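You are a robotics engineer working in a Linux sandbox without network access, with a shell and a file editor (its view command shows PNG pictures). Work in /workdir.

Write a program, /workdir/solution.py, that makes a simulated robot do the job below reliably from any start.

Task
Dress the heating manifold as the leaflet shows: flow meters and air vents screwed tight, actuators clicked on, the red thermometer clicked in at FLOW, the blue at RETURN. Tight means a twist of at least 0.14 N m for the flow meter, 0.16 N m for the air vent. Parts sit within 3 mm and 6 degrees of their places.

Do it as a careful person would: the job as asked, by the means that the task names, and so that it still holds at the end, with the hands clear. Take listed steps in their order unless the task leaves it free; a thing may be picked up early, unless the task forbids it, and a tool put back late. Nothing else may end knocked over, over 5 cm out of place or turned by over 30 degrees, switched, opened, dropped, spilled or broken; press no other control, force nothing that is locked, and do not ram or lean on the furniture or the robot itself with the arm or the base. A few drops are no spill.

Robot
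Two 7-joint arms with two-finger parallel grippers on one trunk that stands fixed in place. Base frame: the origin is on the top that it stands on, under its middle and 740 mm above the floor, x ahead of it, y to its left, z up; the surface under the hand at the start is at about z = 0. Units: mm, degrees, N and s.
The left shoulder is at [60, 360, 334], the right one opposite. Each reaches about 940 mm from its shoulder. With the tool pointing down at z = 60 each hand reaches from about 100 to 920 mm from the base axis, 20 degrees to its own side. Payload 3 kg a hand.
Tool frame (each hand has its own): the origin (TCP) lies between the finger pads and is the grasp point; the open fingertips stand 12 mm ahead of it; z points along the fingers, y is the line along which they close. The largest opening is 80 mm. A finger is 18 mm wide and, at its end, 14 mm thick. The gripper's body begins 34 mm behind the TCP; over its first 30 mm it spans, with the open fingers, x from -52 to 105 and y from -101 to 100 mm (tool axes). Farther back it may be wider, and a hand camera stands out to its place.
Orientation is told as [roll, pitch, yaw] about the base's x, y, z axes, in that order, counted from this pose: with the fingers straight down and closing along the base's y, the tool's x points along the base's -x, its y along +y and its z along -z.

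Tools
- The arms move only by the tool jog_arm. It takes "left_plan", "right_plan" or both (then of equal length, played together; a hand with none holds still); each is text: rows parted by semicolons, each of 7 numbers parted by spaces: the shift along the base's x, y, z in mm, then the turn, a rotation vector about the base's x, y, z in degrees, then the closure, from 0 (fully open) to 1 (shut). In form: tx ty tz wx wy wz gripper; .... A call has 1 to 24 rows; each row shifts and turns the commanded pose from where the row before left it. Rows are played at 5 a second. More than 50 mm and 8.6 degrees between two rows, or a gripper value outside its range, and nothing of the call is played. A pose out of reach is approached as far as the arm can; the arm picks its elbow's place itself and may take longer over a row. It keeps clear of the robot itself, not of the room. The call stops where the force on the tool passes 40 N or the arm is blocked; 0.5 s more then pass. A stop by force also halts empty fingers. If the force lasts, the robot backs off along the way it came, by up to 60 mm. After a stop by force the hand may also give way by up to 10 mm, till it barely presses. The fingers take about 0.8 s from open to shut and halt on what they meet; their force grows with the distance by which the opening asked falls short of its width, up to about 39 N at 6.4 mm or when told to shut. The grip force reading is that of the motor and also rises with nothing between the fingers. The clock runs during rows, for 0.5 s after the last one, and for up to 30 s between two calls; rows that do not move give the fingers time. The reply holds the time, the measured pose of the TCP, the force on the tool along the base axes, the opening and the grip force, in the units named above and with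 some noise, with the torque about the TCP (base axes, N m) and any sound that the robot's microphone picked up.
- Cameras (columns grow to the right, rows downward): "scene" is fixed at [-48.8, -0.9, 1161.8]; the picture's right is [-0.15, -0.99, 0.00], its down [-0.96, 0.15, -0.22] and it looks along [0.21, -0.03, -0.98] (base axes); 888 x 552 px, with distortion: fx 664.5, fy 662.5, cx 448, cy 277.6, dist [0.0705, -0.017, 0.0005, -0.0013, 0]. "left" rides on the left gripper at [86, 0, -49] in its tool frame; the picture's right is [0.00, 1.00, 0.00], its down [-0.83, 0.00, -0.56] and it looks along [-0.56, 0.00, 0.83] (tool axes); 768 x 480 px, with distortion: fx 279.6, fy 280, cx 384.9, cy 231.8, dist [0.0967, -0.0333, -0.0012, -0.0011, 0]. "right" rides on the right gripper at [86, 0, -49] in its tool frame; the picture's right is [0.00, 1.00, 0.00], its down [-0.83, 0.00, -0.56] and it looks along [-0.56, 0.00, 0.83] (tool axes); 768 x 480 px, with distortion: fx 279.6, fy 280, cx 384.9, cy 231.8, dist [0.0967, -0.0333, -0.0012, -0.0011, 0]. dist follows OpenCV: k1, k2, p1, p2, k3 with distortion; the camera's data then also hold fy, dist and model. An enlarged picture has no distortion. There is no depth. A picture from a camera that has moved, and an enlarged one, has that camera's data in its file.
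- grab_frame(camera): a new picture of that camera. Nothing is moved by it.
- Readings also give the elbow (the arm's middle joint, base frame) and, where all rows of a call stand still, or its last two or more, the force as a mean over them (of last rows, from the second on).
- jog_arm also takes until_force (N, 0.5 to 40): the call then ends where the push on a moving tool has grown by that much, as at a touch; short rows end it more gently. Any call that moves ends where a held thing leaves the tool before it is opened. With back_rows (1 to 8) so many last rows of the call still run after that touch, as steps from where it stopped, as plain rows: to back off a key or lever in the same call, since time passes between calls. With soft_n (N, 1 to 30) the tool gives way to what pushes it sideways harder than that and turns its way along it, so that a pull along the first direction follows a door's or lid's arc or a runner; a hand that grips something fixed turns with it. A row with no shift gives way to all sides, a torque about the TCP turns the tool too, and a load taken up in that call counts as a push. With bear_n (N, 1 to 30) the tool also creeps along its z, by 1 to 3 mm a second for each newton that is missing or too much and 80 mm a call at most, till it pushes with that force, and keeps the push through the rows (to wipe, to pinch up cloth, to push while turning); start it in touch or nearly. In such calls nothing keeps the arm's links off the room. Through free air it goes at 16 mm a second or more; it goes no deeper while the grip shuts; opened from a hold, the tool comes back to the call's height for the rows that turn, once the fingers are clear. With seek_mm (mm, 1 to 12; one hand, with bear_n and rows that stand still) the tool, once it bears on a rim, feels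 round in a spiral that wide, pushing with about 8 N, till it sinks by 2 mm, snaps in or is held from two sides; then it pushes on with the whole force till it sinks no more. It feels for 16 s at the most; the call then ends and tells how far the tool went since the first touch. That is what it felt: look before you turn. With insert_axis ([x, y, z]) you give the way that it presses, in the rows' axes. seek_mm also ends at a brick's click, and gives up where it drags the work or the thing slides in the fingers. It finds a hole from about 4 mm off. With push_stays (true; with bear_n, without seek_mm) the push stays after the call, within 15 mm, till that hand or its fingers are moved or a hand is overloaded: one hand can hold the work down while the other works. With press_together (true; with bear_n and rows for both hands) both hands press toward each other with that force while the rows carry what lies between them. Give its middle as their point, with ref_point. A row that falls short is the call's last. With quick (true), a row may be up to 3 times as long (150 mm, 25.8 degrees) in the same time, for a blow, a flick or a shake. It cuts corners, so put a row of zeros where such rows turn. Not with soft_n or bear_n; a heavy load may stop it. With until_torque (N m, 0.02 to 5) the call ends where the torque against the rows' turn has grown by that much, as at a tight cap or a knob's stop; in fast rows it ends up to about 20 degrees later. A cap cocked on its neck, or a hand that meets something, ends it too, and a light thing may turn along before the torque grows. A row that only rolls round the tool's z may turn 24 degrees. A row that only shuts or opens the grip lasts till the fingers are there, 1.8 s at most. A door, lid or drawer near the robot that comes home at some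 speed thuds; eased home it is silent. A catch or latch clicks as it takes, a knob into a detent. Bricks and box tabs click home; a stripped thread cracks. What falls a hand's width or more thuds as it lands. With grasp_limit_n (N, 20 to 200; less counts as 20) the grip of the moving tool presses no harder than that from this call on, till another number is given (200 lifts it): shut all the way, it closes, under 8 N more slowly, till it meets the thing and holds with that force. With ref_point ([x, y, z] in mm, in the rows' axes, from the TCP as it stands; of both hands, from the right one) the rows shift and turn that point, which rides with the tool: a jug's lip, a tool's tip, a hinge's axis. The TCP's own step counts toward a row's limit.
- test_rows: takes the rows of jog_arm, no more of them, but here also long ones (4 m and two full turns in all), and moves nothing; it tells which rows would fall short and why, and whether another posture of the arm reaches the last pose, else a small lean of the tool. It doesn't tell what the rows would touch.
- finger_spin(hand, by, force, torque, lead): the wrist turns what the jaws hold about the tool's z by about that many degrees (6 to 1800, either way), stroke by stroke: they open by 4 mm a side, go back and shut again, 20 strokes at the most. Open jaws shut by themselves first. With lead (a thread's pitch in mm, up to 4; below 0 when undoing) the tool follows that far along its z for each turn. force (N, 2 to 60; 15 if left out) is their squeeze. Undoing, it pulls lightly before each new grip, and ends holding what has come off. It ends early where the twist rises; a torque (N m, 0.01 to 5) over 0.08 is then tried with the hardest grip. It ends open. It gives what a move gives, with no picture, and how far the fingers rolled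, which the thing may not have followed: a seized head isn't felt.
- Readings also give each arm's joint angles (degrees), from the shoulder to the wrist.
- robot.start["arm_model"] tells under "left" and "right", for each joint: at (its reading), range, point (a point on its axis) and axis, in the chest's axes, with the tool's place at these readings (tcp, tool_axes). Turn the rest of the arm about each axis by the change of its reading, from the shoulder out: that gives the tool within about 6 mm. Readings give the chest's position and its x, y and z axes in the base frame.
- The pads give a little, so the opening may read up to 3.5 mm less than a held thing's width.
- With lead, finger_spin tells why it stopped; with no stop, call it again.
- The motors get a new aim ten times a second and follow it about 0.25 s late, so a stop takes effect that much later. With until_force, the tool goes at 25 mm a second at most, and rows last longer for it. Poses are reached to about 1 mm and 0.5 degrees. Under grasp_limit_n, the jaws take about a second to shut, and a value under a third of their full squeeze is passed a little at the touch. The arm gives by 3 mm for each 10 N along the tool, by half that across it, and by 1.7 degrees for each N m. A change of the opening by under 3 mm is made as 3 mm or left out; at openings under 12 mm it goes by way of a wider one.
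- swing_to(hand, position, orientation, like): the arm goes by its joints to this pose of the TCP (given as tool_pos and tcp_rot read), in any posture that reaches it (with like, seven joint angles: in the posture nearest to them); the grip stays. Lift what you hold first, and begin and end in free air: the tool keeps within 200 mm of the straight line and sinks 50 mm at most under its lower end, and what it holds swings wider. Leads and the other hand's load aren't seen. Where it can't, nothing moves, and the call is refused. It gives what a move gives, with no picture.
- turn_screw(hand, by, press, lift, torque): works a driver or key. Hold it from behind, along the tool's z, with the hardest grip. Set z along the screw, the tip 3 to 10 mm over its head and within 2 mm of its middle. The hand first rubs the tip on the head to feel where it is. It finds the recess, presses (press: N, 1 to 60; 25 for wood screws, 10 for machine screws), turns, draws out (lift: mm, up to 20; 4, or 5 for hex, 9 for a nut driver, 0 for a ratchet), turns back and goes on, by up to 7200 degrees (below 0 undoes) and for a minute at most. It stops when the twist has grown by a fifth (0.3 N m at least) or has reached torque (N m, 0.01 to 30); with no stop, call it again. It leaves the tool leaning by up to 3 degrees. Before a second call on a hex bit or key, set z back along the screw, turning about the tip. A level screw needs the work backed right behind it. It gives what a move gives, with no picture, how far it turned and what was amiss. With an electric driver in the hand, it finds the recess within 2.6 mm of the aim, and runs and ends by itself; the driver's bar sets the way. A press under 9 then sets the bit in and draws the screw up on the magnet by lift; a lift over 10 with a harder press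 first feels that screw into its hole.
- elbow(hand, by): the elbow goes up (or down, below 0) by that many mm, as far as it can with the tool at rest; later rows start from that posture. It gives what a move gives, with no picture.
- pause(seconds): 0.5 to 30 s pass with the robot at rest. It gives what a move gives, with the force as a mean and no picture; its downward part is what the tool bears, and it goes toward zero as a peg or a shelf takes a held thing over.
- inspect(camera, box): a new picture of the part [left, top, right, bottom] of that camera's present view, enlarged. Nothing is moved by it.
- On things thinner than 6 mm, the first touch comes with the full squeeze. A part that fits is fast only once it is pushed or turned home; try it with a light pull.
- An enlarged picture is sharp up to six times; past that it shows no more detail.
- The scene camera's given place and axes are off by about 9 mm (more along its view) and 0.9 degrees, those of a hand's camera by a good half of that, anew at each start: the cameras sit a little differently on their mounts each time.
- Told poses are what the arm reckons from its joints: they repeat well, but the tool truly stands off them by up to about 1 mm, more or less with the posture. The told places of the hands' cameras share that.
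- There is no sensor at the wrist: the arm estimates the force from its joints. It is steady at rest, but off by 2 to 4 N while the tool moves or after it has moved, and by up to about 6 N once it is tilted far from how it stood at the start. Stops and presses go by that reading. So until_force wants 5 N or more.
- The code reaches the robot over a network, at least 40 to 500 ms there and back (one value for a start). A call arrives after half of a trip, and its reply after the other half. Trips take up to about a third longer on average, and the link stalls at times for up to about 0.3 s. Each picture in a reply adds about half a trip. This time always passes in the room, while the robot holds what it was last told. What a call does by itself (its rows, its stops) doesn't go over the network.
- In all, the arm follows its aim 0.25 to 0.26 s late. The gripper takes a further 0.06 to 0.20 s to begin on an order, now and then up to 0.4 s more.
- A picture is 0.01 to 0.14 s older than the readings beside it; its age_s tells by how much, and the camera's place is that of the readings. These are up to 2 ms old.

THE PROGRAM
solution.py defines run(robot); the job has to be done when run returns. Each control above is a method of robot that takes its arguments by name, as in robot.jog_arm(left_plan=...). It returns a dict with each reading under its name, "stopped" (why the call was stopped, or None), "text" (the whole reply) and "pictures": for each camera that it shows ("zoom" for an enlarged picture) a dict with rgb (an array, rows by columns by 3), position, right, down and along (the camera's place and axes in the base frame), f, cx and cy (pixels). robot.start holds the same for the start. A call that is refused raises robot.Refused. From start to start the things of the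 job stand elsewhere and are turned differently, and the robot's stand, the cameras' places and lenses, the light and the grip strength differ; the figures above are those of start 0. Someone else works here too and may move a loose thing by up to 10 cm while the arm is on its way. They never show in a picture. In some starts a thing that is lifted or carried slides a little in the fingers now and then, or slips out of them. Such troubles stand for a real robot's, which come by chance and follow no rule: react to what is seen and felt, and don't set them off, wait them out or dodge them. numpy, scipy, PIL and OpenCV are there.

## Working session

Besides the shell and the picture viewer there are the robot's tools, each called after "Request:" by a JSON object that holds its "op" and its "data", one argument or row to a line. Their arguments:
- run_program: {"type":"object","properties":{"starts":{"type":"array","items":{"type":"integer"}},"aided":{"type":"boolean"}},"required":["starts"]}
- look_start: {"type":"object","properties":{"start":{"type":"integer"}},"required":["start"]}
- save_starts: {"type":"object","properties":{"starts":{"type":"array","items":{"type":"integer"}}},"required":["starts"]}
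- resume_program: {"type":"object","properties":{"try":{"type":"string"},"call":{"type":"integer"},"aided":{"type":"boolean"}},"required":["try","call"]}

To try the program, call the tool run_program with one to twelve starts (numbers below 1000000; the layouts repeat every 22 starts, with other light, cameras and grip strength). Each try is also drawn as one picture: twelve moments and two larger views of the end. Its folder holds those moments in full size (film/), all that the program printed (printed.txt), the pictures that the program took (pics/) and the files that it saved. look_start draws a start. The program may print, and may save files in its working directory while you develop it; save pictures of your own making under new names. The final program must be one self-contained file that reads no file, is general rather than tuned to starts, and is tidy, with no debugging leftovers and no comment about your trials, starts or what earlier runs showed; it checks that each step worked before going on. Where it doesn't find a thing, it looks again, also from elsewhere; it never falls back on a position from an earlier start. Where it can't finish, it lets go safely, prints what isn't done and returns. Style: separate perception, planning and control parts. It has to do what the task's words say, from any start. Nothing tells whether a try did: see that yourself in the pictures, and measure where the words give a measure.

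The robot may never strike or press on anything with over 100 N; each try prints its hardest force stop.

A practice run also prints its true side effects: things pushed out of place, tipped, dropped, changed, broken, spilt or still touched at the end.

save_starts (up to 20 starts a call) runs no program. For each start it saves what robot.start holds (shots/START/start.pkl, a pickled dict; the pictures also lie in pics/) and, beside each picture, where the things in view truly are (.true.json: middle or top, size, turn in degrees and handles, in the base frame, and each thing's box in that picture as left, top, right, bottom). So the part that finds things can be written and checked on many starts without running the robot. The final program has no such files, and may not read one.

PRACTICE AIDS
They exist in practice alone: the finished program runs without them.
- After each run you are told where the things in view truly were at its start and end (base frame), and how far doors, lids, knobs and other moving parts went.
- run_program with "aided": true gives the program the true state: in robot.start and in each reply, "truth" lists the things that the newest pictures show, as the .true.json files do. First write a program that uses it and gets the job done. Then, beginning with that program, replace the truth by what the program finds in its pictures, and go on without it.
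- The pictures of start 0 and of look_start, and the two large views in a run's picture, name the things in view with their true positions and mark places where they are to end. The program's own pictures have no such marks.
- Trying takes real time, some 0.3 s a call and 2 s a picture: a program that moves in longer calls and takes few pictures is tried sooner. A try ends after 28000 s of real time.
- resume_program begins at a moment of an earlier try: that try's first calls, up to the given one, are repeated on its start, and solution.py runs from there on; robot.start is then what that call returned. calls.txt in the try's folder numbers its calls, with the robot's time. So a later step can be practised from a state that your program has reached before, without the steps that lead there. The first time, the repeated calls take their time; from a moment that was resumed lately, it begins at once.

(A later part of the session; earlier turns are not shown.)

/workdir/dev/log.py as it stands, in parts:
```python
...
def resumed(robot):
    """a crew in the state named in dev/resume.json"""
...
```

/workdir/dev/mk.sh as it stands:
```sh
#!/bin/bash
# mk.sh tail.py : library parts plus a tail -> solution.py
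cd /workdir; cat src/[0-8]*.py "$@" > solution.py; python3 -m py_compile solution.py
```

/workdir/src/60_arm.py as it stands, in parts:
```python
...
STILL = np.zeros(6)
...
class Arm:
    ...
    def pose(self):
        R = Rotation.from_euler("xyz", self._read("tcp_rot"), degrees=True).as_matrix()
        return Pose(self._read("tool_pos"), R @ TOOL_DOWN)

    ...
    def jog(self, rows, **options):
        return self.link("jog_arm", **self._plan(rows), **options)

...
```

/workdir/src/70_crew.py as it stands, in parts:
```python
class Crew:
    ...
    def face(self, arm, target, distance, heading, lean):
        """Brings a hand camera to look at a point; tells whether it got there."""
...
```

```bash
cd /workdir; cut -c1-260 runs/022_start0/log.txt; ls runs/022_start0 | tr '\n' ' '; cat /tmp/plan.txt
```

```text
[50] MOVE adapter ring 4 left Grip(width=33, height=14, tilt=0.0, ahead=0.0, skew=0.0, endwise=False) True [ 170.4 -165.8    5.5]
[52]    jog_arm left {} t=53 [390.4 388.4 504.3] F [ 0.   1.4 -0.5] w 46.9 left joints allow a turn about the tool's z of: [200.0, -290.0]
[55]    jog_arm left {} t=59 [ 170.7 -165.9   80.1] F [ 0.3 -0.4 -0.6] w 46.9 left joints allow a turn about the tool's z of: [290.0, -110.0]
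[56]    jog_arm left {} t=60 [ 170.3 -165.5   78.2] F [ 0.3  0.1 -0.5] w 46.9 left joints allow a turn about the tool's z of: [290.0, -110.0]
[57]    jog_arm left {} t=60 [ 170.3 -165.5   79.1] F [ 0.5  0.1 -0.7] w 46.9 left joints allow a turn about the tool's z of: [290.0, -110.0]
[58]   locate_resting adapter ring d=[ 2.3 -0.6  0. ] ang=0.1 s=0.74
[59]    jog_arm left {} t=62 [ 172.2 -166.8   79.1] F [ 0.   0.3 -0.5] w 46.9 left joints allow a turn about the tool's z of: [290.0, -110.0]
[60]    jog_arm left {} t=63 [ 173.4 -165.9   78.8] F [ 0.4  0.7 -0.6] w 46.9 left joints allow a turn about the tool's z of: [290.0, -110.0]
[61]    jog_arm left {} t=64 [ 171.9 -166.9   78.8] F [ 0.4  1.  -0.5] w 46.9 left joints allow a turn about the tool's z of: [290.0, -110.0]
[62]    jog_arm left {'until_force': 14} t=67 [ 173.3 -166.1   14.9] F [ 0.8  0.1 -1.3] w 46.9 left joints allow a turn about the tool's z of: [290.0, -110.0]
[63]    jog_arm left {'until_force': 8} t=68 [ 172.3 -166.5   13.7] F [ 0.4 -0.1 -1.3] w 46.9 left joints allow a turn about the tool's z of: [290.0, -110.0]
[64]    jog_arm left {} t=69 [ 172.4 -166.5   13.9] F [ 0.5 -0.2 -0.9] w 31.9 left joints allow a turn about the tool's z of: [290.0, -110.0]
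[65]    jog_arm left {} t=71 [ 172.3 -166.2   78.5] F [ 0.1  0.9 -0.5] w 31.9 left joints allow a turn about the tool's z of: [290.0, -110.0]
[67]    jog_arm left {} t=74 [ 285.2 -165.6  140.6] F [-0.6  0.2  0.1] w 31.9 left joints allow a turn about the tool's z of: [220.0, -170.0]
[68]    jog_arm left {} t=75 [ 284.3 -164.4  140.5] F [-0.4 -0.1 -0.3] w 31.9 left joints allow a turn about the tool's z of: [220.0, -170.0]
[69]    jog_arm left {} t=76 [ 285.4 -164.7  141.2] F [-0.1 -0.1  0.1] w 31.9 left joints allow a turn about the tool's z of: [220.0, -170.0]
[70]   locate_held d=[ 0.   0.8 -0.4] ang=[ 0. -0.  0.] s=0.67
[71]   locate_guide d=[ 0.1  0.2 -0. ]
[72]    jog_arm left {} t=78 [ 285.2 -166.    96. ] F [-0.3  1.  -0.5] w 31.9 left joints allow a turn about the tool's z of: [220.0, -180.0]
[73]    jog_arm left {} t=79 [ 284.9 -164.8   95.8] F [-0.2  1.1 -0.5] w 31.9 left joints allow a turn about the tool's z of: [220.0, -180.0]
[74]    jog_arm left {} t=80 [ 285.1 -165.    94.8] F [-0.5  0.8 -1.1] w 31.9 left joints allow a turn about the tool's z of: [220.0, -180.0]
[75]    jog_arm left {'bear_n': 5} t=83 [ 285.4 -165.5   79.7] F [-0.4 -0.2  3. ] w 31.9 left joints allow a turn about the tool's z of: [220.0, -180.0]
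[75]      foot [ 0.3 -0.2 -0.4]
[76]    jog_arm left {'bear_n': 8} t=84 [ 285.4 -165.6   79.7] F [0.7 3.5 7.9] w 31.9 left joints allow a turn about the tool's z of: [220.0, -180.0]
[76]      foot [ 0.3 -0.3 -0.4]
[77]    jog_arm left {'bear_n': 12} t=86 [ 285.6 -165.6   79.6] F [-1.9  3.5 11.9] w 31.9 left joints allow a turn about the tool's z of: [220.0, -180.0]
[77]      foot [ 0.5 -0.4 -0.5]
[78]    jog_arm left {'bear_n': 16} t=88 [ 285.5 -165.7   79.5] F [-0.7  4.5 16.1] w 31.9 left joints allow a turn about the tool's z of: [220.0, -180.0]
[78]      foot [ 0.4 -0.5 -0.6]
[79]    jog_arm left {'bear_n': 20} t=90 [ 285.5 -165.7   79.5] F [-1.9  6.8 20.8] w 31.9 left joints allow a turn about the tool's z of: [220.0, -180.0]
[79]      foot [ 0.4 -0.5 -0.6]
[80]    jog_arm left {'bear_n': 25} t=92 [ 285.5 -165.8   79.2] F [-2.8  8.3 24.7] w 31.9 left joints allow a turn about the tool's z of: [220.0, -180.0]
[80]      foot [ 0.5 -0.6 -0.9]
[81]    jog_arm left {'bear_n': 30} t=93 [ 285.5 -166.    78.7] F [-3.5 10.7 30. ] w 31.9 left joints allow a turn about the tool's z of: [220.0, -180.0]
[81]      foot [ 0.4 -0.8 -1.4]
[82]    jog_arm left {'until_force': 20} t=94 [ 285.4 -165.9   78.7] F [ 0.2 -0.1  0.7] w 31.9 left joints allow a turn about the tool's z of: [220.0, -180.0] | stopped in row 2 (left hand): the force on the tool changed by as much as was asked; the commanded 
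[82]      foot [ 0.3 -0.7 -1.4]
[83]    jog_arm left {'until_force': 20} t=96 [ 285.5 -166.    79.5] F [ 0.8  0.  -0.9] w 31.9 left joints allow a turn about the tool's z of: [220.0, -180.0]
[83]      foot [ 0.4 -0.8 -0.6]
[84]    jog_arm left {'until_force': 20} t=97 [ 285.4 -166.    81.5] F [ 0.7  0.3 -0.7] w 31.9 left joints allow a turn about the tool's z of: [220.0, -180.0]
[84]      foot [ 0.3 -0.8  1.4]
[85]    jog_arm left {'until_force': 20} t=98 [ 285.4 -166.    82.7] F [ 0.8  0.6 -1.1] w 31.9 left joints allow a turn about the tool's z of: [220.0, -180.0]
[85]      foot [ 0.3 -0.8  2.6]
[86]    jog_arm left {'until_force': 20} t=100 [ 285.7 -165.8   84.1] F [ 0.9  0.5 -1.1] w 31.9 left joints allow a turn about the tool's z of: [220.0, -180.0]
[86]      foot [ 0.6 -0.6  4. ]
[87]    jog_arm left {'until_force': 20} t=101 [ 285.4 -165.8   86.3] F [ 0.9  0.3 -1.1] w 31.9 left joints allow a turn about the tool's z of: [220.0, -180.0]
[87]      foot [ 0.3 -0.6  6.2]
[88]    jog_arm left {'until_force': 20} t=102 [ 285.6 -165.9   87.1] F [ 0.8  0.1 -1.2] w 31.9 left joints allow a turn about the tool's z of: [220.0, -180.0]
[88]      foot [ 0.5 -0.7  7. ]
[89]    jog_arm left {'until_force': 20} t=104 [ 285.6 -165.9   89.1] F [ 0.6  0.1 -1.2] w 31.9 left joints allow a turn about the tool's z of: [220.0, -180.0]
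[89]      foot [ 0.5 -0.7  9. ]
[90]   locate_held d=[ 0.1 -0.2 -0.9] ang=[0.3 0.  0. ] s=0.72
[91]    jog_arm left {'bear_n': 25} t=106 [ 285.4 -165.9   78.7] F [ 1.1  0.1 -0.2] w 31.9 left joints allow a turn about the tool's z of: [220.0, -180.0] | stops so far: 1, the hardest at 40 N | stopped in row 4 (left hand): the force on the tool passed its l
[91]      foot [ 0.1 -0.6 -0.5]
[92]    jog_arm left {} t=107 [ 285.4 -165.9   78.6] F [ 1.1  0.1 -0.4] w 46.9 left joints allow a turn about the tool's z of: [220.0, -180.0] | stops so far: 1, the hardest at 40 N
[93]    jog_arm left {} t=108 [ 285.2 -166.1  141. ] F [0.  1.9 0.5] w 46.9 left joints allow a turn about the tool's z of: [220.0, -170.0] | stops so far: 1, the hardest at 40 N
[94]   locate_fitted adapter ring d=[ 0.2 -0.4 -0.4] ang=0.2 s=0.72
[94] MOVE act left Grip(width=41, height=38, tilt=0.0, ahead=0.0, skew=0.0, endwise=False) True [ 367.4 -325.2   26.2]
[95]    jog_arm left {} t=111 [ 285.2 -166.   140.9] F [0.  1.9 0.5] w 54.9 left joints allow a turn about the tool's z of: [220.0, -170.0] | stops so far: 1, the hardest at 40 N
[96]    swing_to left {} t=112 [ 337.  -263.   125.7] F [-1.   1.6 -0.1] w 54.9 stops so far: 1, the hardest at 40 N
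[97]    swing_to left {} t=114 [ 367.  -324.6  102.4] F [ 0.1  0.8 -0.4] w 54.9 stops so far: 1, the hardest at 40 N
[98]    jog_arm left {} t=115 [ 367.6 -325.3  102.5] F [ 0.1  0.7 -0.4] w 54.9 left joints allow a turn about the tool's z of: [220.0, -140.0] | stops so far: 1, the hardest at 40 N
[99]    jog_arm left {} t=116 [ 367.6 -325.3  102.6] F [ 0.1  0.7 -0.4] w 54.9 left joints allow a turn about the tool's z of: [220.0, -140.0] | stops so far: 1, the hardest at 40 N
[100]    jog_arm left {} t=117 [ 367.6 -325.3  102.6] F [ 0.2  0.7 -0.3] w 54.9 left joints allow a turn about the tool's z of: [220.0, -140.0] | stops so far: 1, the hardest at 40 N
[101]   locate_resting actuator d=[ 1.9 -0.6  0. ] ang=0.4 s=0.71
[102]    jog_arm left {} t=118 [ 368.6 -325.6  103.7] F [-0.1  0.6 -0.7] w 54.9 left joints allow a turn about the tool's z of: [220.0, -140.0] | stops so far: 1, the hardest at 40 N
[103]    jog_arm left {} t=119 [ 369.4 -325.8  102.5] F [-0.3  0.2 -0.5] w 54.9 left joints allow a turn about the tool's z of: [220.0, -140.0] | stops so far: 1, the hardest at 40 N
[104]    jog_arm left {} t=120 [ 369.4 -325.7  102.6] F [-0.3 -0.1 -0.6] w 54.9 left joints allow a turn about the tool's z of: [220.0, -140.0] | stops so far: 1, the hardest at 40 N
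[105]    jog_arm left {'until_force': 14} t=124 [ 368.7 -326.    37.4] F [ 0.2  0.7 -0.5] w 54.9 left joints allow a turn about the tool's z of: [220.0, -140.0] | stops so far: 1, the hardest at 40 N
[106]    jog_arm left {'until_force': 8} t=124 [ 370.  -325.5   37.7] F [-0.3  0.6 -0.7] w 54.9 left joints allow a turn about the tool's z of: [220.0, -140.0] | stops so far: 1, the hardest at 40 N
[107]    jog_arm left {} t=126 [ 369.7 -325.6   37.8] F [-0.2  0.9 -0.9] w 40.4 left joints allow a turn about the tool's z of: [220.0, -140.0] | stops so far: 1, the hardest at 40 N
[108]    jog_arm left {} t=127 [ 369.2 -325.3  102.4] F [-0.1  1.6 -1.3] w 40.4 left joints allow a turn about the tool's z of: [220.0, -140.0] | stops so far: 1, the hardest at 40 N
[109]    swing_to left {} t=130 [ 330.  -256.2  141.8] F [-1.2  1.1 -1.5] w 40.4 stops so far: 1, the hardest at 40 N
[110]    swing_to left {} t=132 [ 285.1 -164.8  163.2] F [-0.4  0.9 -2. ] w 40.4 stops so far: 1, the hardest at 40 N
[111]    jog_arm left {} t=133 [ 284.9 -165.   164.1] F [ 0.   0.9 -2.3] w 40.4 left joints allow a turn about the tool's z of: [80.0, -280.0] | stops so far: 1, the hardest at 40 N
[112]    jog_arm left {} t=134 [ 284.7 -164.7  163.4] F [-0.1  1.  -1.5] w 40.4 left joints allow a turn about the tool's z of: [80.0, -280.0] | stops so far: 1, the hardest at 40 N
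[113]    jog_arm left {} t=135 [ 284.7 -164.7  163.1] F [ 0.1  1.  -1.9] w 40.4 left joints allow a turn about the tool's z of: [80.0, -280.0] | stops so far: 1, the hardest at 40 N
[114]   locate_held d=[1.1 1.  0.8] ang=[-0.  0. -0.] s=0.58
[115]   locate_guide d=[ 0.3 -0.8 -0. ]
[116]    jog_arm left {} t=137 [ 285.5 -165.6  119.9] F [ 0.3  2.2 -0.4] w 40.4 left joints allow a turn about the tool's z of: [110.0, -280.0] | stops so far: 1, the hardest at 40 N
[117]    jog_arm left {} t=138 [ 286.  -164.3  118.2] F [0.2 2.3 0.1] w 40.4 left joints allow a turn about the tool's z of: [110.0, -280.0] | stops so far: 1, the hardest at 40 N
[118]    jog_arm left {} t=139 [ 284.7 -165.2  119.6] F [-0.1  2.2 -0.1] w 40.4 left joints allow a turn about the tool's z of: [110.0, -280.0] | stops so far: 1, the hardest at 40 N
[119]    jog_arm left {'bear_n': 5} t=142 [ 284.9 -164.6  105.1] F [-2.   3.2  4.5] w 40.4 left joints allow a turn about the tool's z of: [110.0, -280.0] | stops so far: 1, the hardest at 40 N
[119]      foot [-0.5  0.4 -0.1]
[120]    jog_arm left {'bear_n': 8} t=144 [ 284.9 -164.7  105. ] F [-2.2  4.1  6.9] w 40.4 left joints allow a turn about the tool's z of: [110.0, -280.0] | stops so far: 1, the hardest at 40 N
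[120]      foot [-0.5  0.3 -0.2]
[121]    jog_arm left {'bear_n': 12} t=145 [ 285.  -164.8  104.9] F [-2.9  5.4 11. ] w 40.4 left joints allow a turn about the tool's z of: [110.0, -280.0] | stops so far: 1, the hardest at 40 N
[121]      foot [-0.4  0.2 -0.3]
[122]    jog_arm left {'bear_n': 16} t=147 [ 285.  -165.   104.9] F [-3.7  7.3 15.5] w 40.4 left joints allow a turn about the tool's z of: [110.0, -280.0] | stops so far: 1, the hardest at 40 N
[122]      foot [-0.4  0.  -0.3]
[123]    jog_arm left {'bear_n': 20} t=149 [ 285.2 -165.3  104.8] F [-4.8  9.6 20.1] w 40.4 left joints allow a turn about the tool's z of: [110.0, -280.0] | stops so far: 1, the hardest at 40 N
[123]      foot [-0.2 -0.2 -0.4]
[124]    jog_arm left {'bear_n': 25} t=151 [ 284.8 -164.5  103.9] F [-5.9 15.3 26. ] w 40.4 left joints allow a turn about the tool's z of: [110.0, -280.0] | heard: snap | stops so far: 1, the hardest at 40 N
[124]      foot [-0.5  0.5 -1.3]
[125]    jog_arm left {'bear_n': 30} t=152 [ 284.8 -164.6  103.9] F [-5.8 14.9 26.4] w 40.4 left joints allow a turn about the tool's z of: [110.0, -280.0] | stops so far: 1, the hardest at 40 N
[125]      foot [-0.5  0.4 -1.3]
[126]    jog_arm left {'until_force': 20} t=153 [ 284.9 -164.5  103.9] F [-1.6  0.   0.2] w 40.4 left joints allow a turn about the tool's z of: [110.0, -280.0] | stops so far: 1, the hardest at 40 N | stopped in row 2 (left hand): the force on the tool change
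[126]      foot [-0.4  0.4 -1.3]
[127]    jog_arm left {'until_force': 20} t=155 [ 284.9 -164.5  103.9] F [-0.5 -1.  -5.8] w 40.4 left joints allow a turn about the tool's z of: [110.0, -280.0] | stops so far: 1, the hardest at 40 N
[127]      foot [-0.4  0.4 -1.3]
[128]    jog_arm left {'until_force': 20} t=156 [ 284.9 -164.5  103.9] F [-0.4 -1.  -9.2] w 40.4 left joints allow a turn about the tool's z of: [110.0, -280.0] | stops so far: 1, the hardest at 40 N
[128]      foot [-0.4  0.4 -1.3]
[129]    jog_arm left {'until_force': 20} t=157 [ 284.8 -164.5  103.9] F [  0.3  -2.7 -14. ] w 40.4 left joints allow a turn about the tool's z of: [110.0, -280.0] | stops so far: 1, the hardest at 40 N
[129]      foot [-0.5  0.4 -1.3]
[130]    jog_arm left {'until_force': 20} t=159 [ 284.8 -164.4  103.9] F [  0.8  -3.8 -16.3] w 40.4 left joints allow a turn about the tool's z of: [110.0, -280.0] | stops so far: 1, the hardest at 40 N
[130]      foot [-0.5  0.5 -1.3]
[131]    jog_arm left {'until_force': 20} t=160 [ 284.8 -164.4  111.7] F [-0.5  0.4 -0.7] w 40.4 left joints allow a turn about the tool's z of: [110.0, -280.0] | heard: pop | stops so far: 1, the hardest at 40 N
[131]      foot [-0.5  0.5  6.5]
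[132]    jog_arm left {'until_force': 20} t=162 [ 284.9 -164.2  112.3] F [-0.6  0.5 -0.9] w 40.4 left joints allow a turn about the tool's z of: [110.0, -280.0] | stops so far: 1, the hardest at 40 N
[132]      foot [-0.4  0.7  7.1]
[133]    jog_arm left {'until_force': 20} t=163 [ 284.7 -164.5  114.1] F [-0.3  0.7 -0.8] w 40.4 left joints allow a turn about the tool's z of: [110.0, -280.0] | stops so far: 1, the hardest at 40 N
[133]      foot [-0.6  0.4  8.9]
[134]   locate_held d=[-0.  -0.2 -0.5] ang=[ 0.2 -0.6  0. ] s=0.63
[135]    jog_arm left {'bear_n': 25} t=166 [ 284.8 -164.6  103.8] F [-4.9 12.3 25.3] w 40.4 left joints allow a turn about the tool's z of: [110.0, -280.0] | heard: snap | stops so far: 1, the hardest at 40 N
[135]      foot [-0.6  0.8 -0.9]
[136]    jog_arm left {} t=168 [ 284.8 -164.6  103.8] F [-0.2  0.8  0.1] w 55.4 left joints allow a turn about the tool's z of: [110.0, -280.0] | stops so far: 1, the hardest at 40 N
[137]    jog_arm left {} t=169 [ 285.2 -163.7  152.3] F [ 0.2  0.  -0.3] w 55.4 left joints allow a turn about the tool's z of: [110.0, -280.0] | stops so far: 1, the hardest at 40 N
[138]   locate_fitted actuator d=[-0.3  0.8 -1.1] ang=0.2 s=0.77
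[138] MOVE red thermometer at FLOW right Grip(width=40, height=28, tilt=0, ahead=np.float64(3.9999999999999982), skew=0.0, endwise=False) True [465.1 -42.8  22.8]
[139]    swing_to left {} t=174 [428.9 364.9 886.1] F [3.5 0.3 0.3] w 55.4 stops so far: 1, the hardest at 40 N
[140]    swing_to left {} t=175 [385.6 388.3 915.7] F [ 3.1  1.5 -0.3] w 55.4 stops so far: 1, the hardest at 40 N
[141]    jog_arm right {} t=176 [ 385.8 -331.5  915.4] F [ 1.9  0.8 -2.3] w 54.0 right joints allow a turn about the tool's z of: [240.0, -140.0] | stops so far: 1, the hardest at 40 N
[142]    swing_to right {} t=179 [ 606.3 -143.7  532.7] F [-0.9  0.  -2.3] w 54.0 stops so far: 1, the hardest at 40 N
[143]    swing_to right {} t=180 [497.3 -42.4 150.7] F [ 0.8  1.2 -0.6] w 54.0 stops so far: 1, the hardest at 40 N
[144]    swing_to right {} t=182 [465.  -42.8 104.1] F [ 0.5 -0.1  1.3] w 54.0 stops so far: 1, the hardest at 40 N
[145]    jog_arm right {} t=183 [465.1 -42.8 104. ] F [ 3.1 -0.7  1.8] w 54.0 right joints allow a turn about the tool's z of: [270.0, -140.0] | stops so far: 1, the hardest at 40 N
[146]    jog_arm right {} t=184 [465.1 -43.1 103. ] F [2.5 0.5 1. ] w 54.0 right joints allow a turn about the tool's z of: [270.0, -140.0] | stops so far: 1, the hardest at 40 N
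[147]    jog_arm right {} t=185 [464.9 -42.7 104.2] F [ 1.  -1.2  0.5] w 54.0 right joints allow a turn about the tool's z of: [270.0, -140.0] | stops so far: 1, the hardest at 40 N
[148]   locate_resting red thermometer d=[-0.8  0.2  0. ] ang=0.2 s=0.97
[149]    jog_arm right {} t=186 [464.9 -42.7 104.2] F [ 1.1 -1.2  0.3] w 54.0 right joints allow a turn about the tool's z of: [270.0, -140.0] | stops so far: 1, the hardest at 40 N
[150]    jog_arm right {} t=187 [464.2 -42.6 103. ] F [1.6 0.2 1. ] w 54.0 right joints allow a turn about the tool's z of: [270.0, -140.0] | stops so far: 1, the hardest at 40 N
[151]    jog_arm right {} t=188 [464.  -42.6 104.1] F [0.3 1.6 0.4] w 54.0 right joints allow a turn about the tool's z of: [270.0, -140.0] | stops so far: 1, the hardest at 40 N
[152]    jog_arm right {'until_force': 14} t=191 [464.8 -42.   39. ] F [0.6 0.5 0.2] w 54.0 right joints allow a turn about the tool's z of: [270.0, -140.0] | stops so far: 1, the hardest at 40 N
[153]    jog_arm right {'until_force': 8} t=192 [464.5 -43.   39.2] F [1.6 1.  0.4] w 54.0 right joints allow a turn about the tool's z of: [270.0, -140.0] | stops so far: 1, the hardest at 40 N
[154]    jog_arm right {} t=194 [464.4 -43.1  38.5] F [1.5 0.5 2.2] w 38.5 right joints allow a turn about the tool's z of: [270.0, -140.0] | stops so far: 1, the hardest at 40 N
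[155]    jog_arm right {} t=195 [463.9 -43.5 104.1] F [-0.7  0.4 -0.6] w 38.5 right joints allow a turn about the tool's z of: [270.0, -140.0] | stops so far: 1, the hardest at 40 N
[156]    swing_to right {} t=200 [374.5  54.  166.8] F [-0.3 -0.2 -0.6] w 38.5 stops so far: 1, the hardest at 40 N
[157]    jog_arm right {} t=200 [374.8  53.9 165.5] F [-0.6  0.7  1. ] w 38.5 right joints allow a turn about the tool's z of: [80.0, -290.0] | stops so far: 1, the hardest at 40 N
[158]    jog_arm right {} t=201 [374.9  54.9 166.3] F [ 0.1  1.3 -0.2] w 38.5 right joints allow a turn about the tool's z of: [80.0, -290.0] | stops so far: 1, the hardest at 40 N
[159]    jog_arm right {} t=202 [374.6  54.  166.2] F [ 1.2  0.  -0.3] w 38.5 right joints allow a turn about the tool's z of: [80.0, -290.0] | stops so far: 1, the hardest at 40 N
[160]   locate_held d=[ 1.1  0.1 -0.4] ang=[-0.4 -0.5  0. ] s=0.89
[161]   locate_guide d=[-0.3 -0.   0. ]
[162]    jog_arm right {} t=204 [374.9  54.3 120.3] F [ 2.1  0.1 -0.7] w 38.5 right joints allow a turn about the tool's z of: [120.0, -290.0] | stops so far: 1, the hardest at 40 N
[163]    jog_arm right {} t=205 [374.9  55.3 120.7] F [0.4 0.9 1. ] w 38.5 right joints allow a turn about the tool's z of: [110.0, -290.0] | stops so far: 1, the hardest at 40 N
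[164]    jog_arm right {} t=206 [374.9  54.2 120.9] F [1.3 0.1 1.3] w 38.5 right joints allow a turn about the tool's z of: [120.0, -290.0] | stops so far: 1, the hardest at 40 N
[165]    jog_arm right {'bear_n': 5} t=209 [375.6  54.2 112.5] F [0.1 0.  4.6] w 38.5 right joints allow a turn about the tool's z of: [120.0, -290.0] | stops so far: 1, the hardest at 40 N
[165]      foot [ 0.5 -0.3 12.8]
[166]    jog_arm right {'bear_n': 8} t=211 [375.3  54.3 109.1] F [0.3 1.7 2.6] w 38.5 right joints allow a turn about the tool's z of: [120.0, -290.0] | stops so far: 1, the hardest at 40 N
[166]      foot [ 0.2 -0.2  9.4]
[167]    jog_arm right {'bear_n': 12} t=213 [375.4  54.5 104.9] F [-3.  -4.6 10.9] w 38.5 right joints allow a turn about the tool's z of: [120.0, -290.0] | stops so far: 1, the hardest at 40 N
[167]      foot [ 0.2 -0.1  5.2]
[168]    jog_arm right {'bear_n': 16} t=214 [375.4  54.5 100.3] F [-4.  -4.4 16.2] w 38.5 right joints allow a turn about the tool's z of: [120.0, -290.0] | heard: snap | stops so far: 1, the hardest at 40 N
[168]      foot [ 0.3 -0.   0.6]
[169]    jog_arm right {'bear_n': 20} t=216 [375.4  54.6 100.2] F [-5.1 -5.3 18.8] w 38.5 right joints allow a turn about the tool's z of: [120.0, -290.0] | stops so far: 1, the hardest at 40 N
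[169]      foot [0.3 0.  0.5]
[170]    jog_arm right {'bear_n': 25} t=218 [375.3  54.6 100.2] F [-7.2 -7.7 25.8] w 38.5 right joints allow a turn about the tool's z of: [120.0, -290.0] | stops so far: 1, the hardest at 40 N
[170]      foot [ 0.3 -0.   0.5]
[171]    jog_arm right {'bear_n': 30} t=220 [375.3  54.7 100.2] F [-8.4 -9.3 30.6] w 38.5 right joints allow a turn about the tool's z of: [120.0, -290.0] | stops so far: 1, the hardest at 40 N
[171]      foot [0.3 0.1 0.5]
[172]    jog_arm right {'until_force': 20} t=221 [375.3  54.5 100.3] F [-0.4 -0.9  3. ] w 38.5 right joints allow a turn about the tool's z of: [120.0, -290.0] | stops so far: 1, the hardest at 40 N | stopped in row 2 (right hand): the force on the tool change
[172]      foot [ 0.2 -0.1  0.6]
[173]    jog_arm right {'until_force': 20} t=222 [375.3  54.5 100.3] F [ 0.  -0.3 -0.8] w 38.5 right joints allow a turn about the tool's z of: [120.0, -290.0] | stops so far: 1, the hardest at 40 N
[173]      foot [ 0.2 -0.1  0.6]
[174]    jog_arm right {'until_force': 20} t=224 [375.1  54.4 100.9] F [ 0.2  0.  -5.9] w 38.5 right joints allow a turn about the tool's z of: [120.0, -290.0] | stops so far: 1, the hardest at 40 N
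[174]      foot [ 0.  -0.2  1.2]
[175]    jog_arm right {'until_force': 20} t=225 [375.3  54.5 102.4] F [ 1.6 -0.5 -7.1] w 38.5 right joints allow a turn about the tool's z of: [120.0, -290.0] | stops so far: 1, the hardest at 40 N
[175]      foot [ 0.2 -0.1  2.7]
[176]    jog_arm right {'until_force': 20} t=226 [375.4  54.5 103.7] F [ 1.3  0.1 -7.5] w 38.5 right joints allow a turn about the tool's z of: [120.0, -290.0] | stops so far: 1, the hardest at 40 N
[176]      foot [ 0.3 -0.1  4. ]
[177]    jog_arm right {'until_force': 20} t=228 [375.4  54.4 107.5] F [ 0.3  1.1 -3.1] w 38.5 right joints allow a turn about the tool's z of: [120.0, -290.0] | stops so far: 1, the hardest at 40 N
[177]      foot [ 0.3 -0.2  7.8]
[178]    jog_arm right {'until_force': 20} t=229 [375.4  54.4 107.6] F [ 0.5  1.4 -4.3] w 38.5 right joints allow a turn about the tool's z of: [120.0, -290.0] | stops so far: 1, the hardest at 40 N
[178]      foot [ 0.3 -0.2  7.9]
[179]    jog_arm right {'until_force': 20} t=230 [375.2  54.4 109.4] F [ 1.3  0.6 -3.4] w 38.5 right joints allow a turn about the tool's z of: [120.0, -290.0] | stops so far: 1, the hardest at 40 N
[179]      foot [ 0.1 -0.2  9.7]
[180]   locate_held d=[ 0.  -0.2 -0.2] ang=[-0.1  0.1 -0. ] s=0.87
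[181]    jog_arm right {'bear_n': 25} t=234 [375.4  54.6 100.1] F [-6.6 -8.7 25.9] w 38.5 right joints allow a turn about the tool's z of: [120.0, -290.0] | stops so far: 1, the hardest at 40 N
[181]      foot [ 0.4 -0.2  0.6]
[182]    jog_arm right {} t=235 [375.4  54.5 100.2] F [ 0.2 -0.6  2.7] w 54.4 right joints allow a turn about the tool's z of: [120.0, -290.0] | stops so far: 1, the hardest at 40 N
[183]    jog_arm right {} t=237 [375.   53.9 156. ] F [ 0.3 -0.1 -1.3] w 54.4 right joints allow a turn about the tool's z of: [80.0, -290.0] | stops so far: 1, the hardest at 40 N
[184]   locate_fitted red thermometer d=[-0.1  0.2  0.6] ang=0.3 s=0.96
[184] MOVE air vent at RETURN left Grip(width=32, height=37, tilt=0.0, ahead=0.0, skew=0.0, endwise=False) True [ 488.  -188.3   26.9]
[185]    swing_to right {} t=242 [ 385.9 -332.1  915.3] F [ 1.1 -0.7 -1.9] w 54.4 stops so far: 1, the hardest at 40 N
[186]    jog_arm left {} t=244 [385.7 388.2 915.6] F [3.5 0.8 0.3] w 46.4 left joints allow a turn about the tool's z of: [140.0, -240.0] | stops so far: 1, the hardest at 40 N
[187]    swing_to left {} t=246 [615.3 166.6 685. ] F [1.2 0.2 0. ] w 46.4 stops so far: 1, the hardest at 40 N
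[188]    swing_to left {} t=248 [606.5 -67.  418.5] F [ 1.   0.1 -0.3] w 46.4 stops so far: 1, the hardest at 40 N
[189]    swing_to left {} t=250 [ 488.3 -188.1  200.1] F [ 1.4  0.3 -0.6] w 46.4 stops so far: 1, the hardest at 40 N
[190]    swing_to left {} t=251 [ 487.8 -188.4  102.2] F [ 0.5  0.4 -1. ] w 46.4 stops so far: 1, the hardest at 40 N
[191]    jog_arm left {} t=252 [ 487.7 -188.2  102. ] F [ 0.5  0.4 -0.9] w 46.4 left joints allow a turn about the tool's z of: [290.0, -90.0] | stops so far: 1, the hardest at 40 N
[192]    jog_arm left {} t=253 [ 488.6 -188.2  101. ] F [ 0.2  0.4 -0.4] w 46.4 left joints allow a turn about the tool's z of: [290.0, -90.0] | stops so far: 1, the hardest at 40 N
[193]    jog_arm left {} t=254 [ 487.8 -188.1  102.4] F [ 0.4  0.5 -1. ] w 46.4 left joints allow a turn about the tool's z of: [290.0, -90.0] | stops so far: 1, the hardest at 40 N
[194]   locate_resting air vent d=[ 1.9 -0.2  0. ] ang=0.1 s=0.88
[195]    jog_arm left {} t=255 [ 489.4 -188.9  101.4] F [ 1.   0.2 -1. ] w 46.4 left joints allow a turn about the tool's z of: [290.0, -90.0] | stops so far: 1, the hardest at 40 N
[196]    jog_arm left {} t=256 [ 490.9 -188.8  102.7] F [ 1.3 -0.1 -1.3] w 46.4 left joints allow a turn about the tool's z of: [290.0, -90.0] | stops so far: 1, the hardest at 40 N
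[197]    jog_arm left {} t=257 [ 489.8 -188.   101.2] F [ 1.3 -0.5 -1.9] w 46.4 left joints allow a turn about the tool's z of: [290.0, -90.0] | stops so far: 1, the hardest at 40 N
[198]    jog_arm left {'until_force': 14} t=260 [ 489.6 -188.5   37.6] F [0.1 0.8 0.4] w 46.4 left joints allow a turn about the tool's z of: [290.0, -90.0] | stops so far: 1, the hardest at 40 N
[199]    jog_arm left {'until_force': 8} t=261 [ 489.2 -188.6   36.7] F [0.1 0.9 0.5] w 46.4 left joints allow a turn about the tool's z of: [290.0, -90.0] | stops so far: 1, the hardest at 40 N
[200]    jog_arm left {} t=262 [ 489.6 -188.8   36.7] F [ 0.1  1.2 -0.3] w 31.3 left joints allow a turn about the tool's z of: [290.0, -90.0] | stops so far: 1, the hardest at 40 N
[201]    jog_arm left {} t=264 [ 489.2 -188.5  101.4] F [ 0.5  0.9 -0.5] w 0.0 left joints allow a turn about the tool's z of: [290.0, -90.0] | stops so far: 1, the hardest at 40 N | stopped in row 4 (left hand): the held thing left the tool; the commanded pos
calls.txt film film.png log.txt o0058_resting.jpg o0070_held.jpg o0071_guide.jpg o0090_held.jpg o0094_fitted.jpg o0101_resting.jpg o0114_held.jpg o0115_guide.jpg o0134_held.jpg o0138_fitted.jpg o0148_resting.jpg o0160_held.jpg o0161_guide.jpg o0180_held.jpg o0184_fitted.jpg o0194_resting.jpg pics printed.txt solution.py state0050.pkl state0094.pkl state0138.pkl state0184.pkl world.pkl 0:  Lv^63(2.5,0.3) | Rm^72 Rm Lm^72 Lm Rm~90 Rm^72 Rm Rm~-70s-20 Rm^72 Rm Lv Lv Rc Rc Lc Lc^45 Lc LT RT Lr Lr Lr^-15 Lr Rr^-25 Lr La Ra^70 Ra Ra^70 Ra La^70 La  [106s max 11s]
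1:  | Rm Rm^72 Rm Lm^72 Lm Rm~-90s-20 Rm^72 Lm Lv Lv Lc Rc Lc Lc^15(1.8,0.1) Lc LT LT Rr Lr(1.9,0.7) Rr^45 Lr Lr^25(1.8,0.1) Lr La^-15 La Ra^70 La Ra^70 La Ra~e Ra^70 La  [225s max 42s]
```

```bash
cd /workdir && cat > dev/jm.py <<'E'
import sys,glob,cv2,numpy as np
d=glob.glob('/workdir/runs/'+sys.argv[1]+'*')[0]; fs=sorted(glob.glob(d+'/o*.jpg'))
if len(sys.argv)>2: fs=[f for f in fs if any((a.isdigit() and int(f.split('/o')[-1][:4])==int(a)) or (not a.isdigit() and '-' not in a and a in f.split('/')[-1]) or ('-' in a and int(a.split('-')[0])<=int(f.split('/o')[-1][:4])<=int(a.split('-')[1])) for a in sys.argv[2:])]
fs=fs[:24]; cols=min(len(fs),4 if len(fs)<=12 else 6); w=min(500,1560//cols); h=w*480//600; M=np.zeros((h*-(-len(fs)//cols),w*cols,3),'u1')
for k,f in enumerate(fs):
    i=cv2.resize(cv2.imread(f)[:,84:684],(w,h),interpolation=cv2.INTER_AREA); cv2.putText(i,f.split('/')[-1][1:-4],(2,12),0,.45,(255,255,0),1); M[k//cols*h:k//cols*h+h,k%cols*w:k%cols*w+w]=i
cv2.imwrite('/workdir/v/m.png',M)
E
python3 dev/jm.py 022 58 70 71 94 101 114 115 138 160 161 184 194; grep -o 'stopped in row.*' runs/022_start0/log.txt | sort | uniq | head -4
cat > dev/t_pos.py <<'E'
def run(robot):
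    c,seats=resumed(robot); a=c.arms['right']; c.face(a,np.array([350.,-300,0]),330,0,34); p0=a.pose.p
    def go(name,rows):
        out=[]
        for r in rows: a.jog([np.r_[r,0,0,0],STILL]); out.append((a.pose.p-p0).round(1).tolist())
        print(name,out)
    go('zero',[[0,0,0]]*3); go('x+.5',[[.5,0,0]]*8); go('x-.5',[[-.5,0,0]]*8); go('z',[[0,0,-40],[0,0,40]]*4); go('y',[[0,5,0],[0,-5,0]]*3)
E
dev/mk.sh dev/log.py dev/t_pos.py
```

```text
stopped in row 2 (left hand): the force on the tool changed by as much as was asked; the commanded pose now lies on the row's line, as far along as the tool got
stopped in row 2 (right hand): the force on the tool changed by as much as was asked; the commanded pose now lies on the row's line, as far along as the tool got
stopped in row 4 (left hand): the force on the tool passed its limit at 40 N (the readings are from after the stop); the commanded pose is now the measured one
stopped in row 4 (left hand): the held thing left the tool; the commanded pose is now the measured one
```

View /workdir/v/m.png

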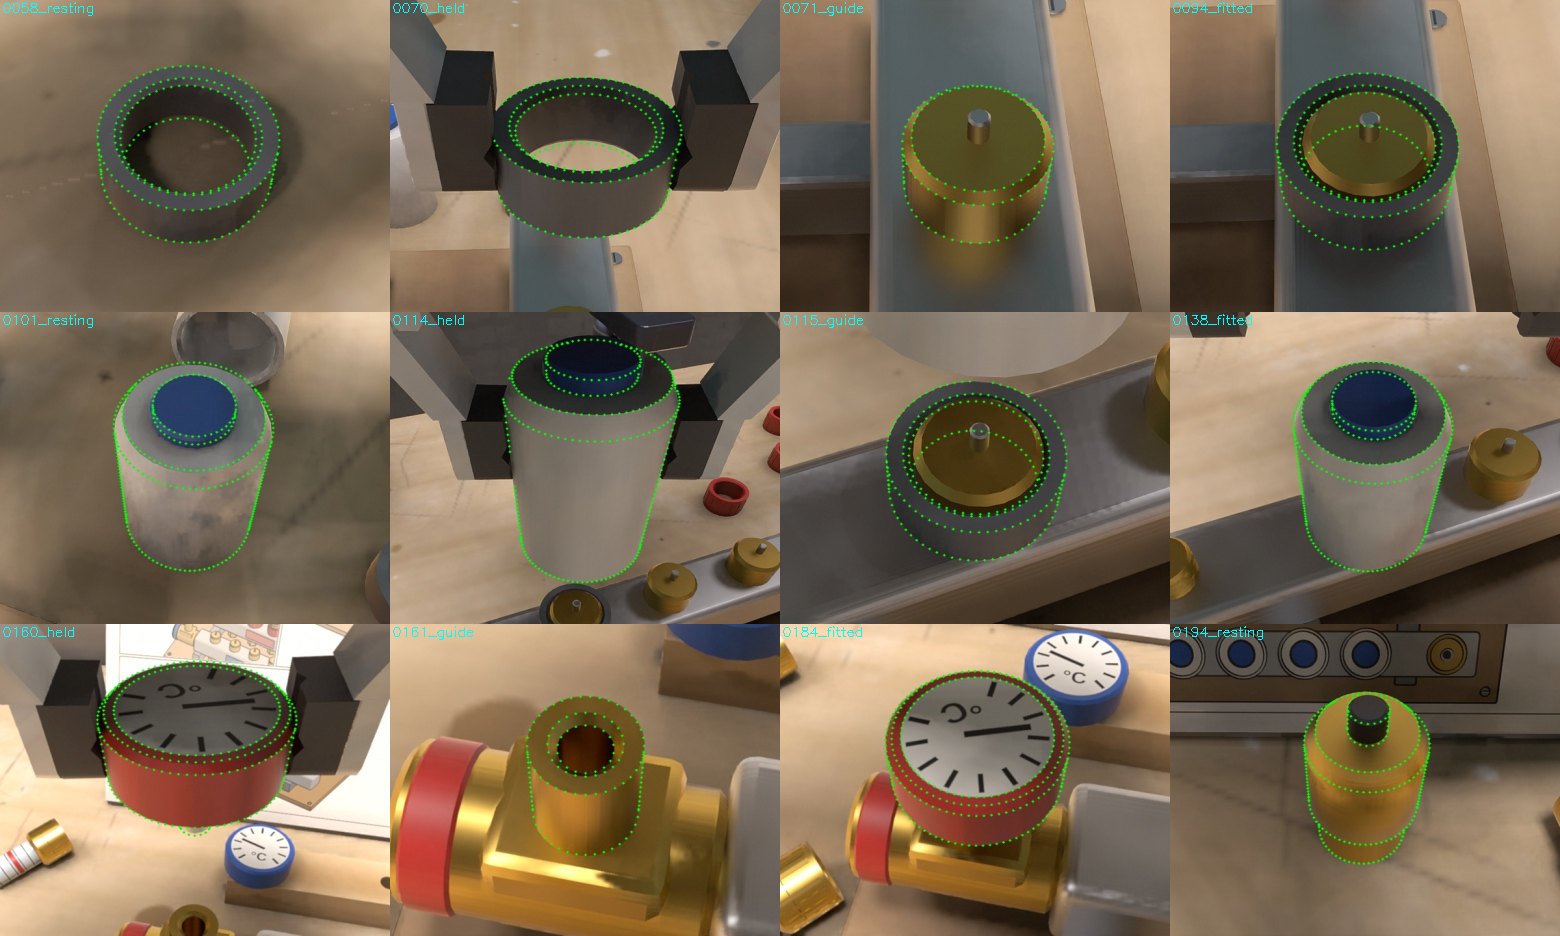

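Request:
{"op": "resume_program", "data": {
  "try": "021_start0",
  "call": 50
}}

```text
start 0: the program ran to its end; ended at 86 s after 36 calls; force stops 0; side effects: none; picture: runs/023_start0/film.png
truly, at the start (base frame, mm): locking collar middle [149.0, 119.0, 8.0], turned 125.0 degrees; adapter ring middle [254.0, -422.0, 6.0], turned 124.0 degrees; locking collar middle [90.0, 160.0, 8.0], turned -8.0 degrees; adapter ring middle [172.0, -166.0, 6.0], turned -134.0 degrees; locking collar middle [213.0, 142.0, 8.0], turned -172.0 degrees; adapter ring middle [585.0, -314.0, 6.0], turned 143.0 degrees; locking collar middle [177.0, 25.0, 8.0], turned -61.0 degrees; adapter ring middle [294.0, -322.0, 6.0], turned -150.0 degrees; flow meter middle [353.0, 126.0, 11.0], turned 136.0 degrees; valve actuator middle [368.0, -325.0, 27.0], turned -66.0 degrees; flow meter middle [213.0, 209.0, 11.0], turned -69.0 degrees; valve actuator middle [377.0, -410.0, 21.0], turned -35.0 degrees; flow meter middle [454.0, 182.0, 11.0], turned 139.0 degrees; valve actuator middle [478.0, -328.0, 21.0], turned -125.0 degrees; flow meter middle [328.0, 299.0, 11.0], turned -170.0 degrees; valve actuator middle [515.0, -504.0, 21.0], turned -98.0 degrees
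truly, at the end (base frame, mm): locking collar middle [149.0, 119.0, 8.0], turned 125.0 degrees; adapter ring middle [254.0, -422.0, 6.0], turned 124.0 degrees; locking collar middle [90.0, 160.0, 8.0], turned -8.0 degrees; adapter ring middle [172.0, -166.0, 6.0], turned -134.0 degrees; locking collar middle [213.0, 142.0, 8.0], turned -172.0 degrees; adapter ring middle [585.0, -314.0, 6.0], turned 143.0 degrees; locking collar middle [177.0, 25.0, 8.0], turned -61.0 degrees; adapter ring middle [294.0, -322.0, 6.0], turned -150.0 degrees; flow meter middle [353.0, 126.0, 11.0], turned 136.0 degrees; valve actuator middle [368.0, -325.0, 27.0], turned -66.0 degrees; flow meter middle [213.0, 209.0, 11.0], turned -69.0 degrees; valve actuator middle [377.0, -410.0, 21.0], turned -35.0 degrees; flow meter middle [454.0, 182.0, 11.0], turned 139.0 degrees; valve actuator middle [478.0, -328.0, 21.0], turned -125.0 degrees; flow meter middle [328.0, 299.0, 11.0], turned -170.0 degrees; valve actuator middle [515.0, -504.0, 21.0], turned -98.0 degrees
zero [[0.0, 0.0, 0.0], [-0.1, 0.0, 0.0], [-0.1, 0.0, 0.0]]
x+.5 [[1.0, 0.0, -0.1], [0.9, 0.0, -0.1], [1.9, -0.3, 0.0], [1.8, -0.3, -0.1], [3.0, -0.3, 0.0], [3.0, -0.3, 0.0], [4.0, -0.5, 0.0], [4.0, -0.5, 0.0]]
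x-.5 [[4.0, -0.5, 0.0], [2.8, -0.5, -0.1], [2.8, -0.5, -0.1], [2.1, -0.4, 0.0], [2.1, -0.4, 0.0], [1.1, 0.0, -0.2], [1.1, 0.0, -0.2], [0.0, -0.1, -0.3]]
z [[-0.4, -0.1, -39.8], [-0.3, -0.5, 0.0], [-0.4, -0.6, -39.3], [0.4, 0.0, -0.5], [0.2, -0.6, -39.8], [0.2, -0.3, -0.2], [-0.2, -0.1, -39.5], [-0.1, 0.1, 0.0]]
y [[0.3, 4.9, 0.3], [0.4, -0.4, -0.2], [0.2, 4.2, 0.4], [0.3, -0.4, -0.2], [0.5, 4.6, 0.0], [-0.2, -0.6, -0.2]]
```

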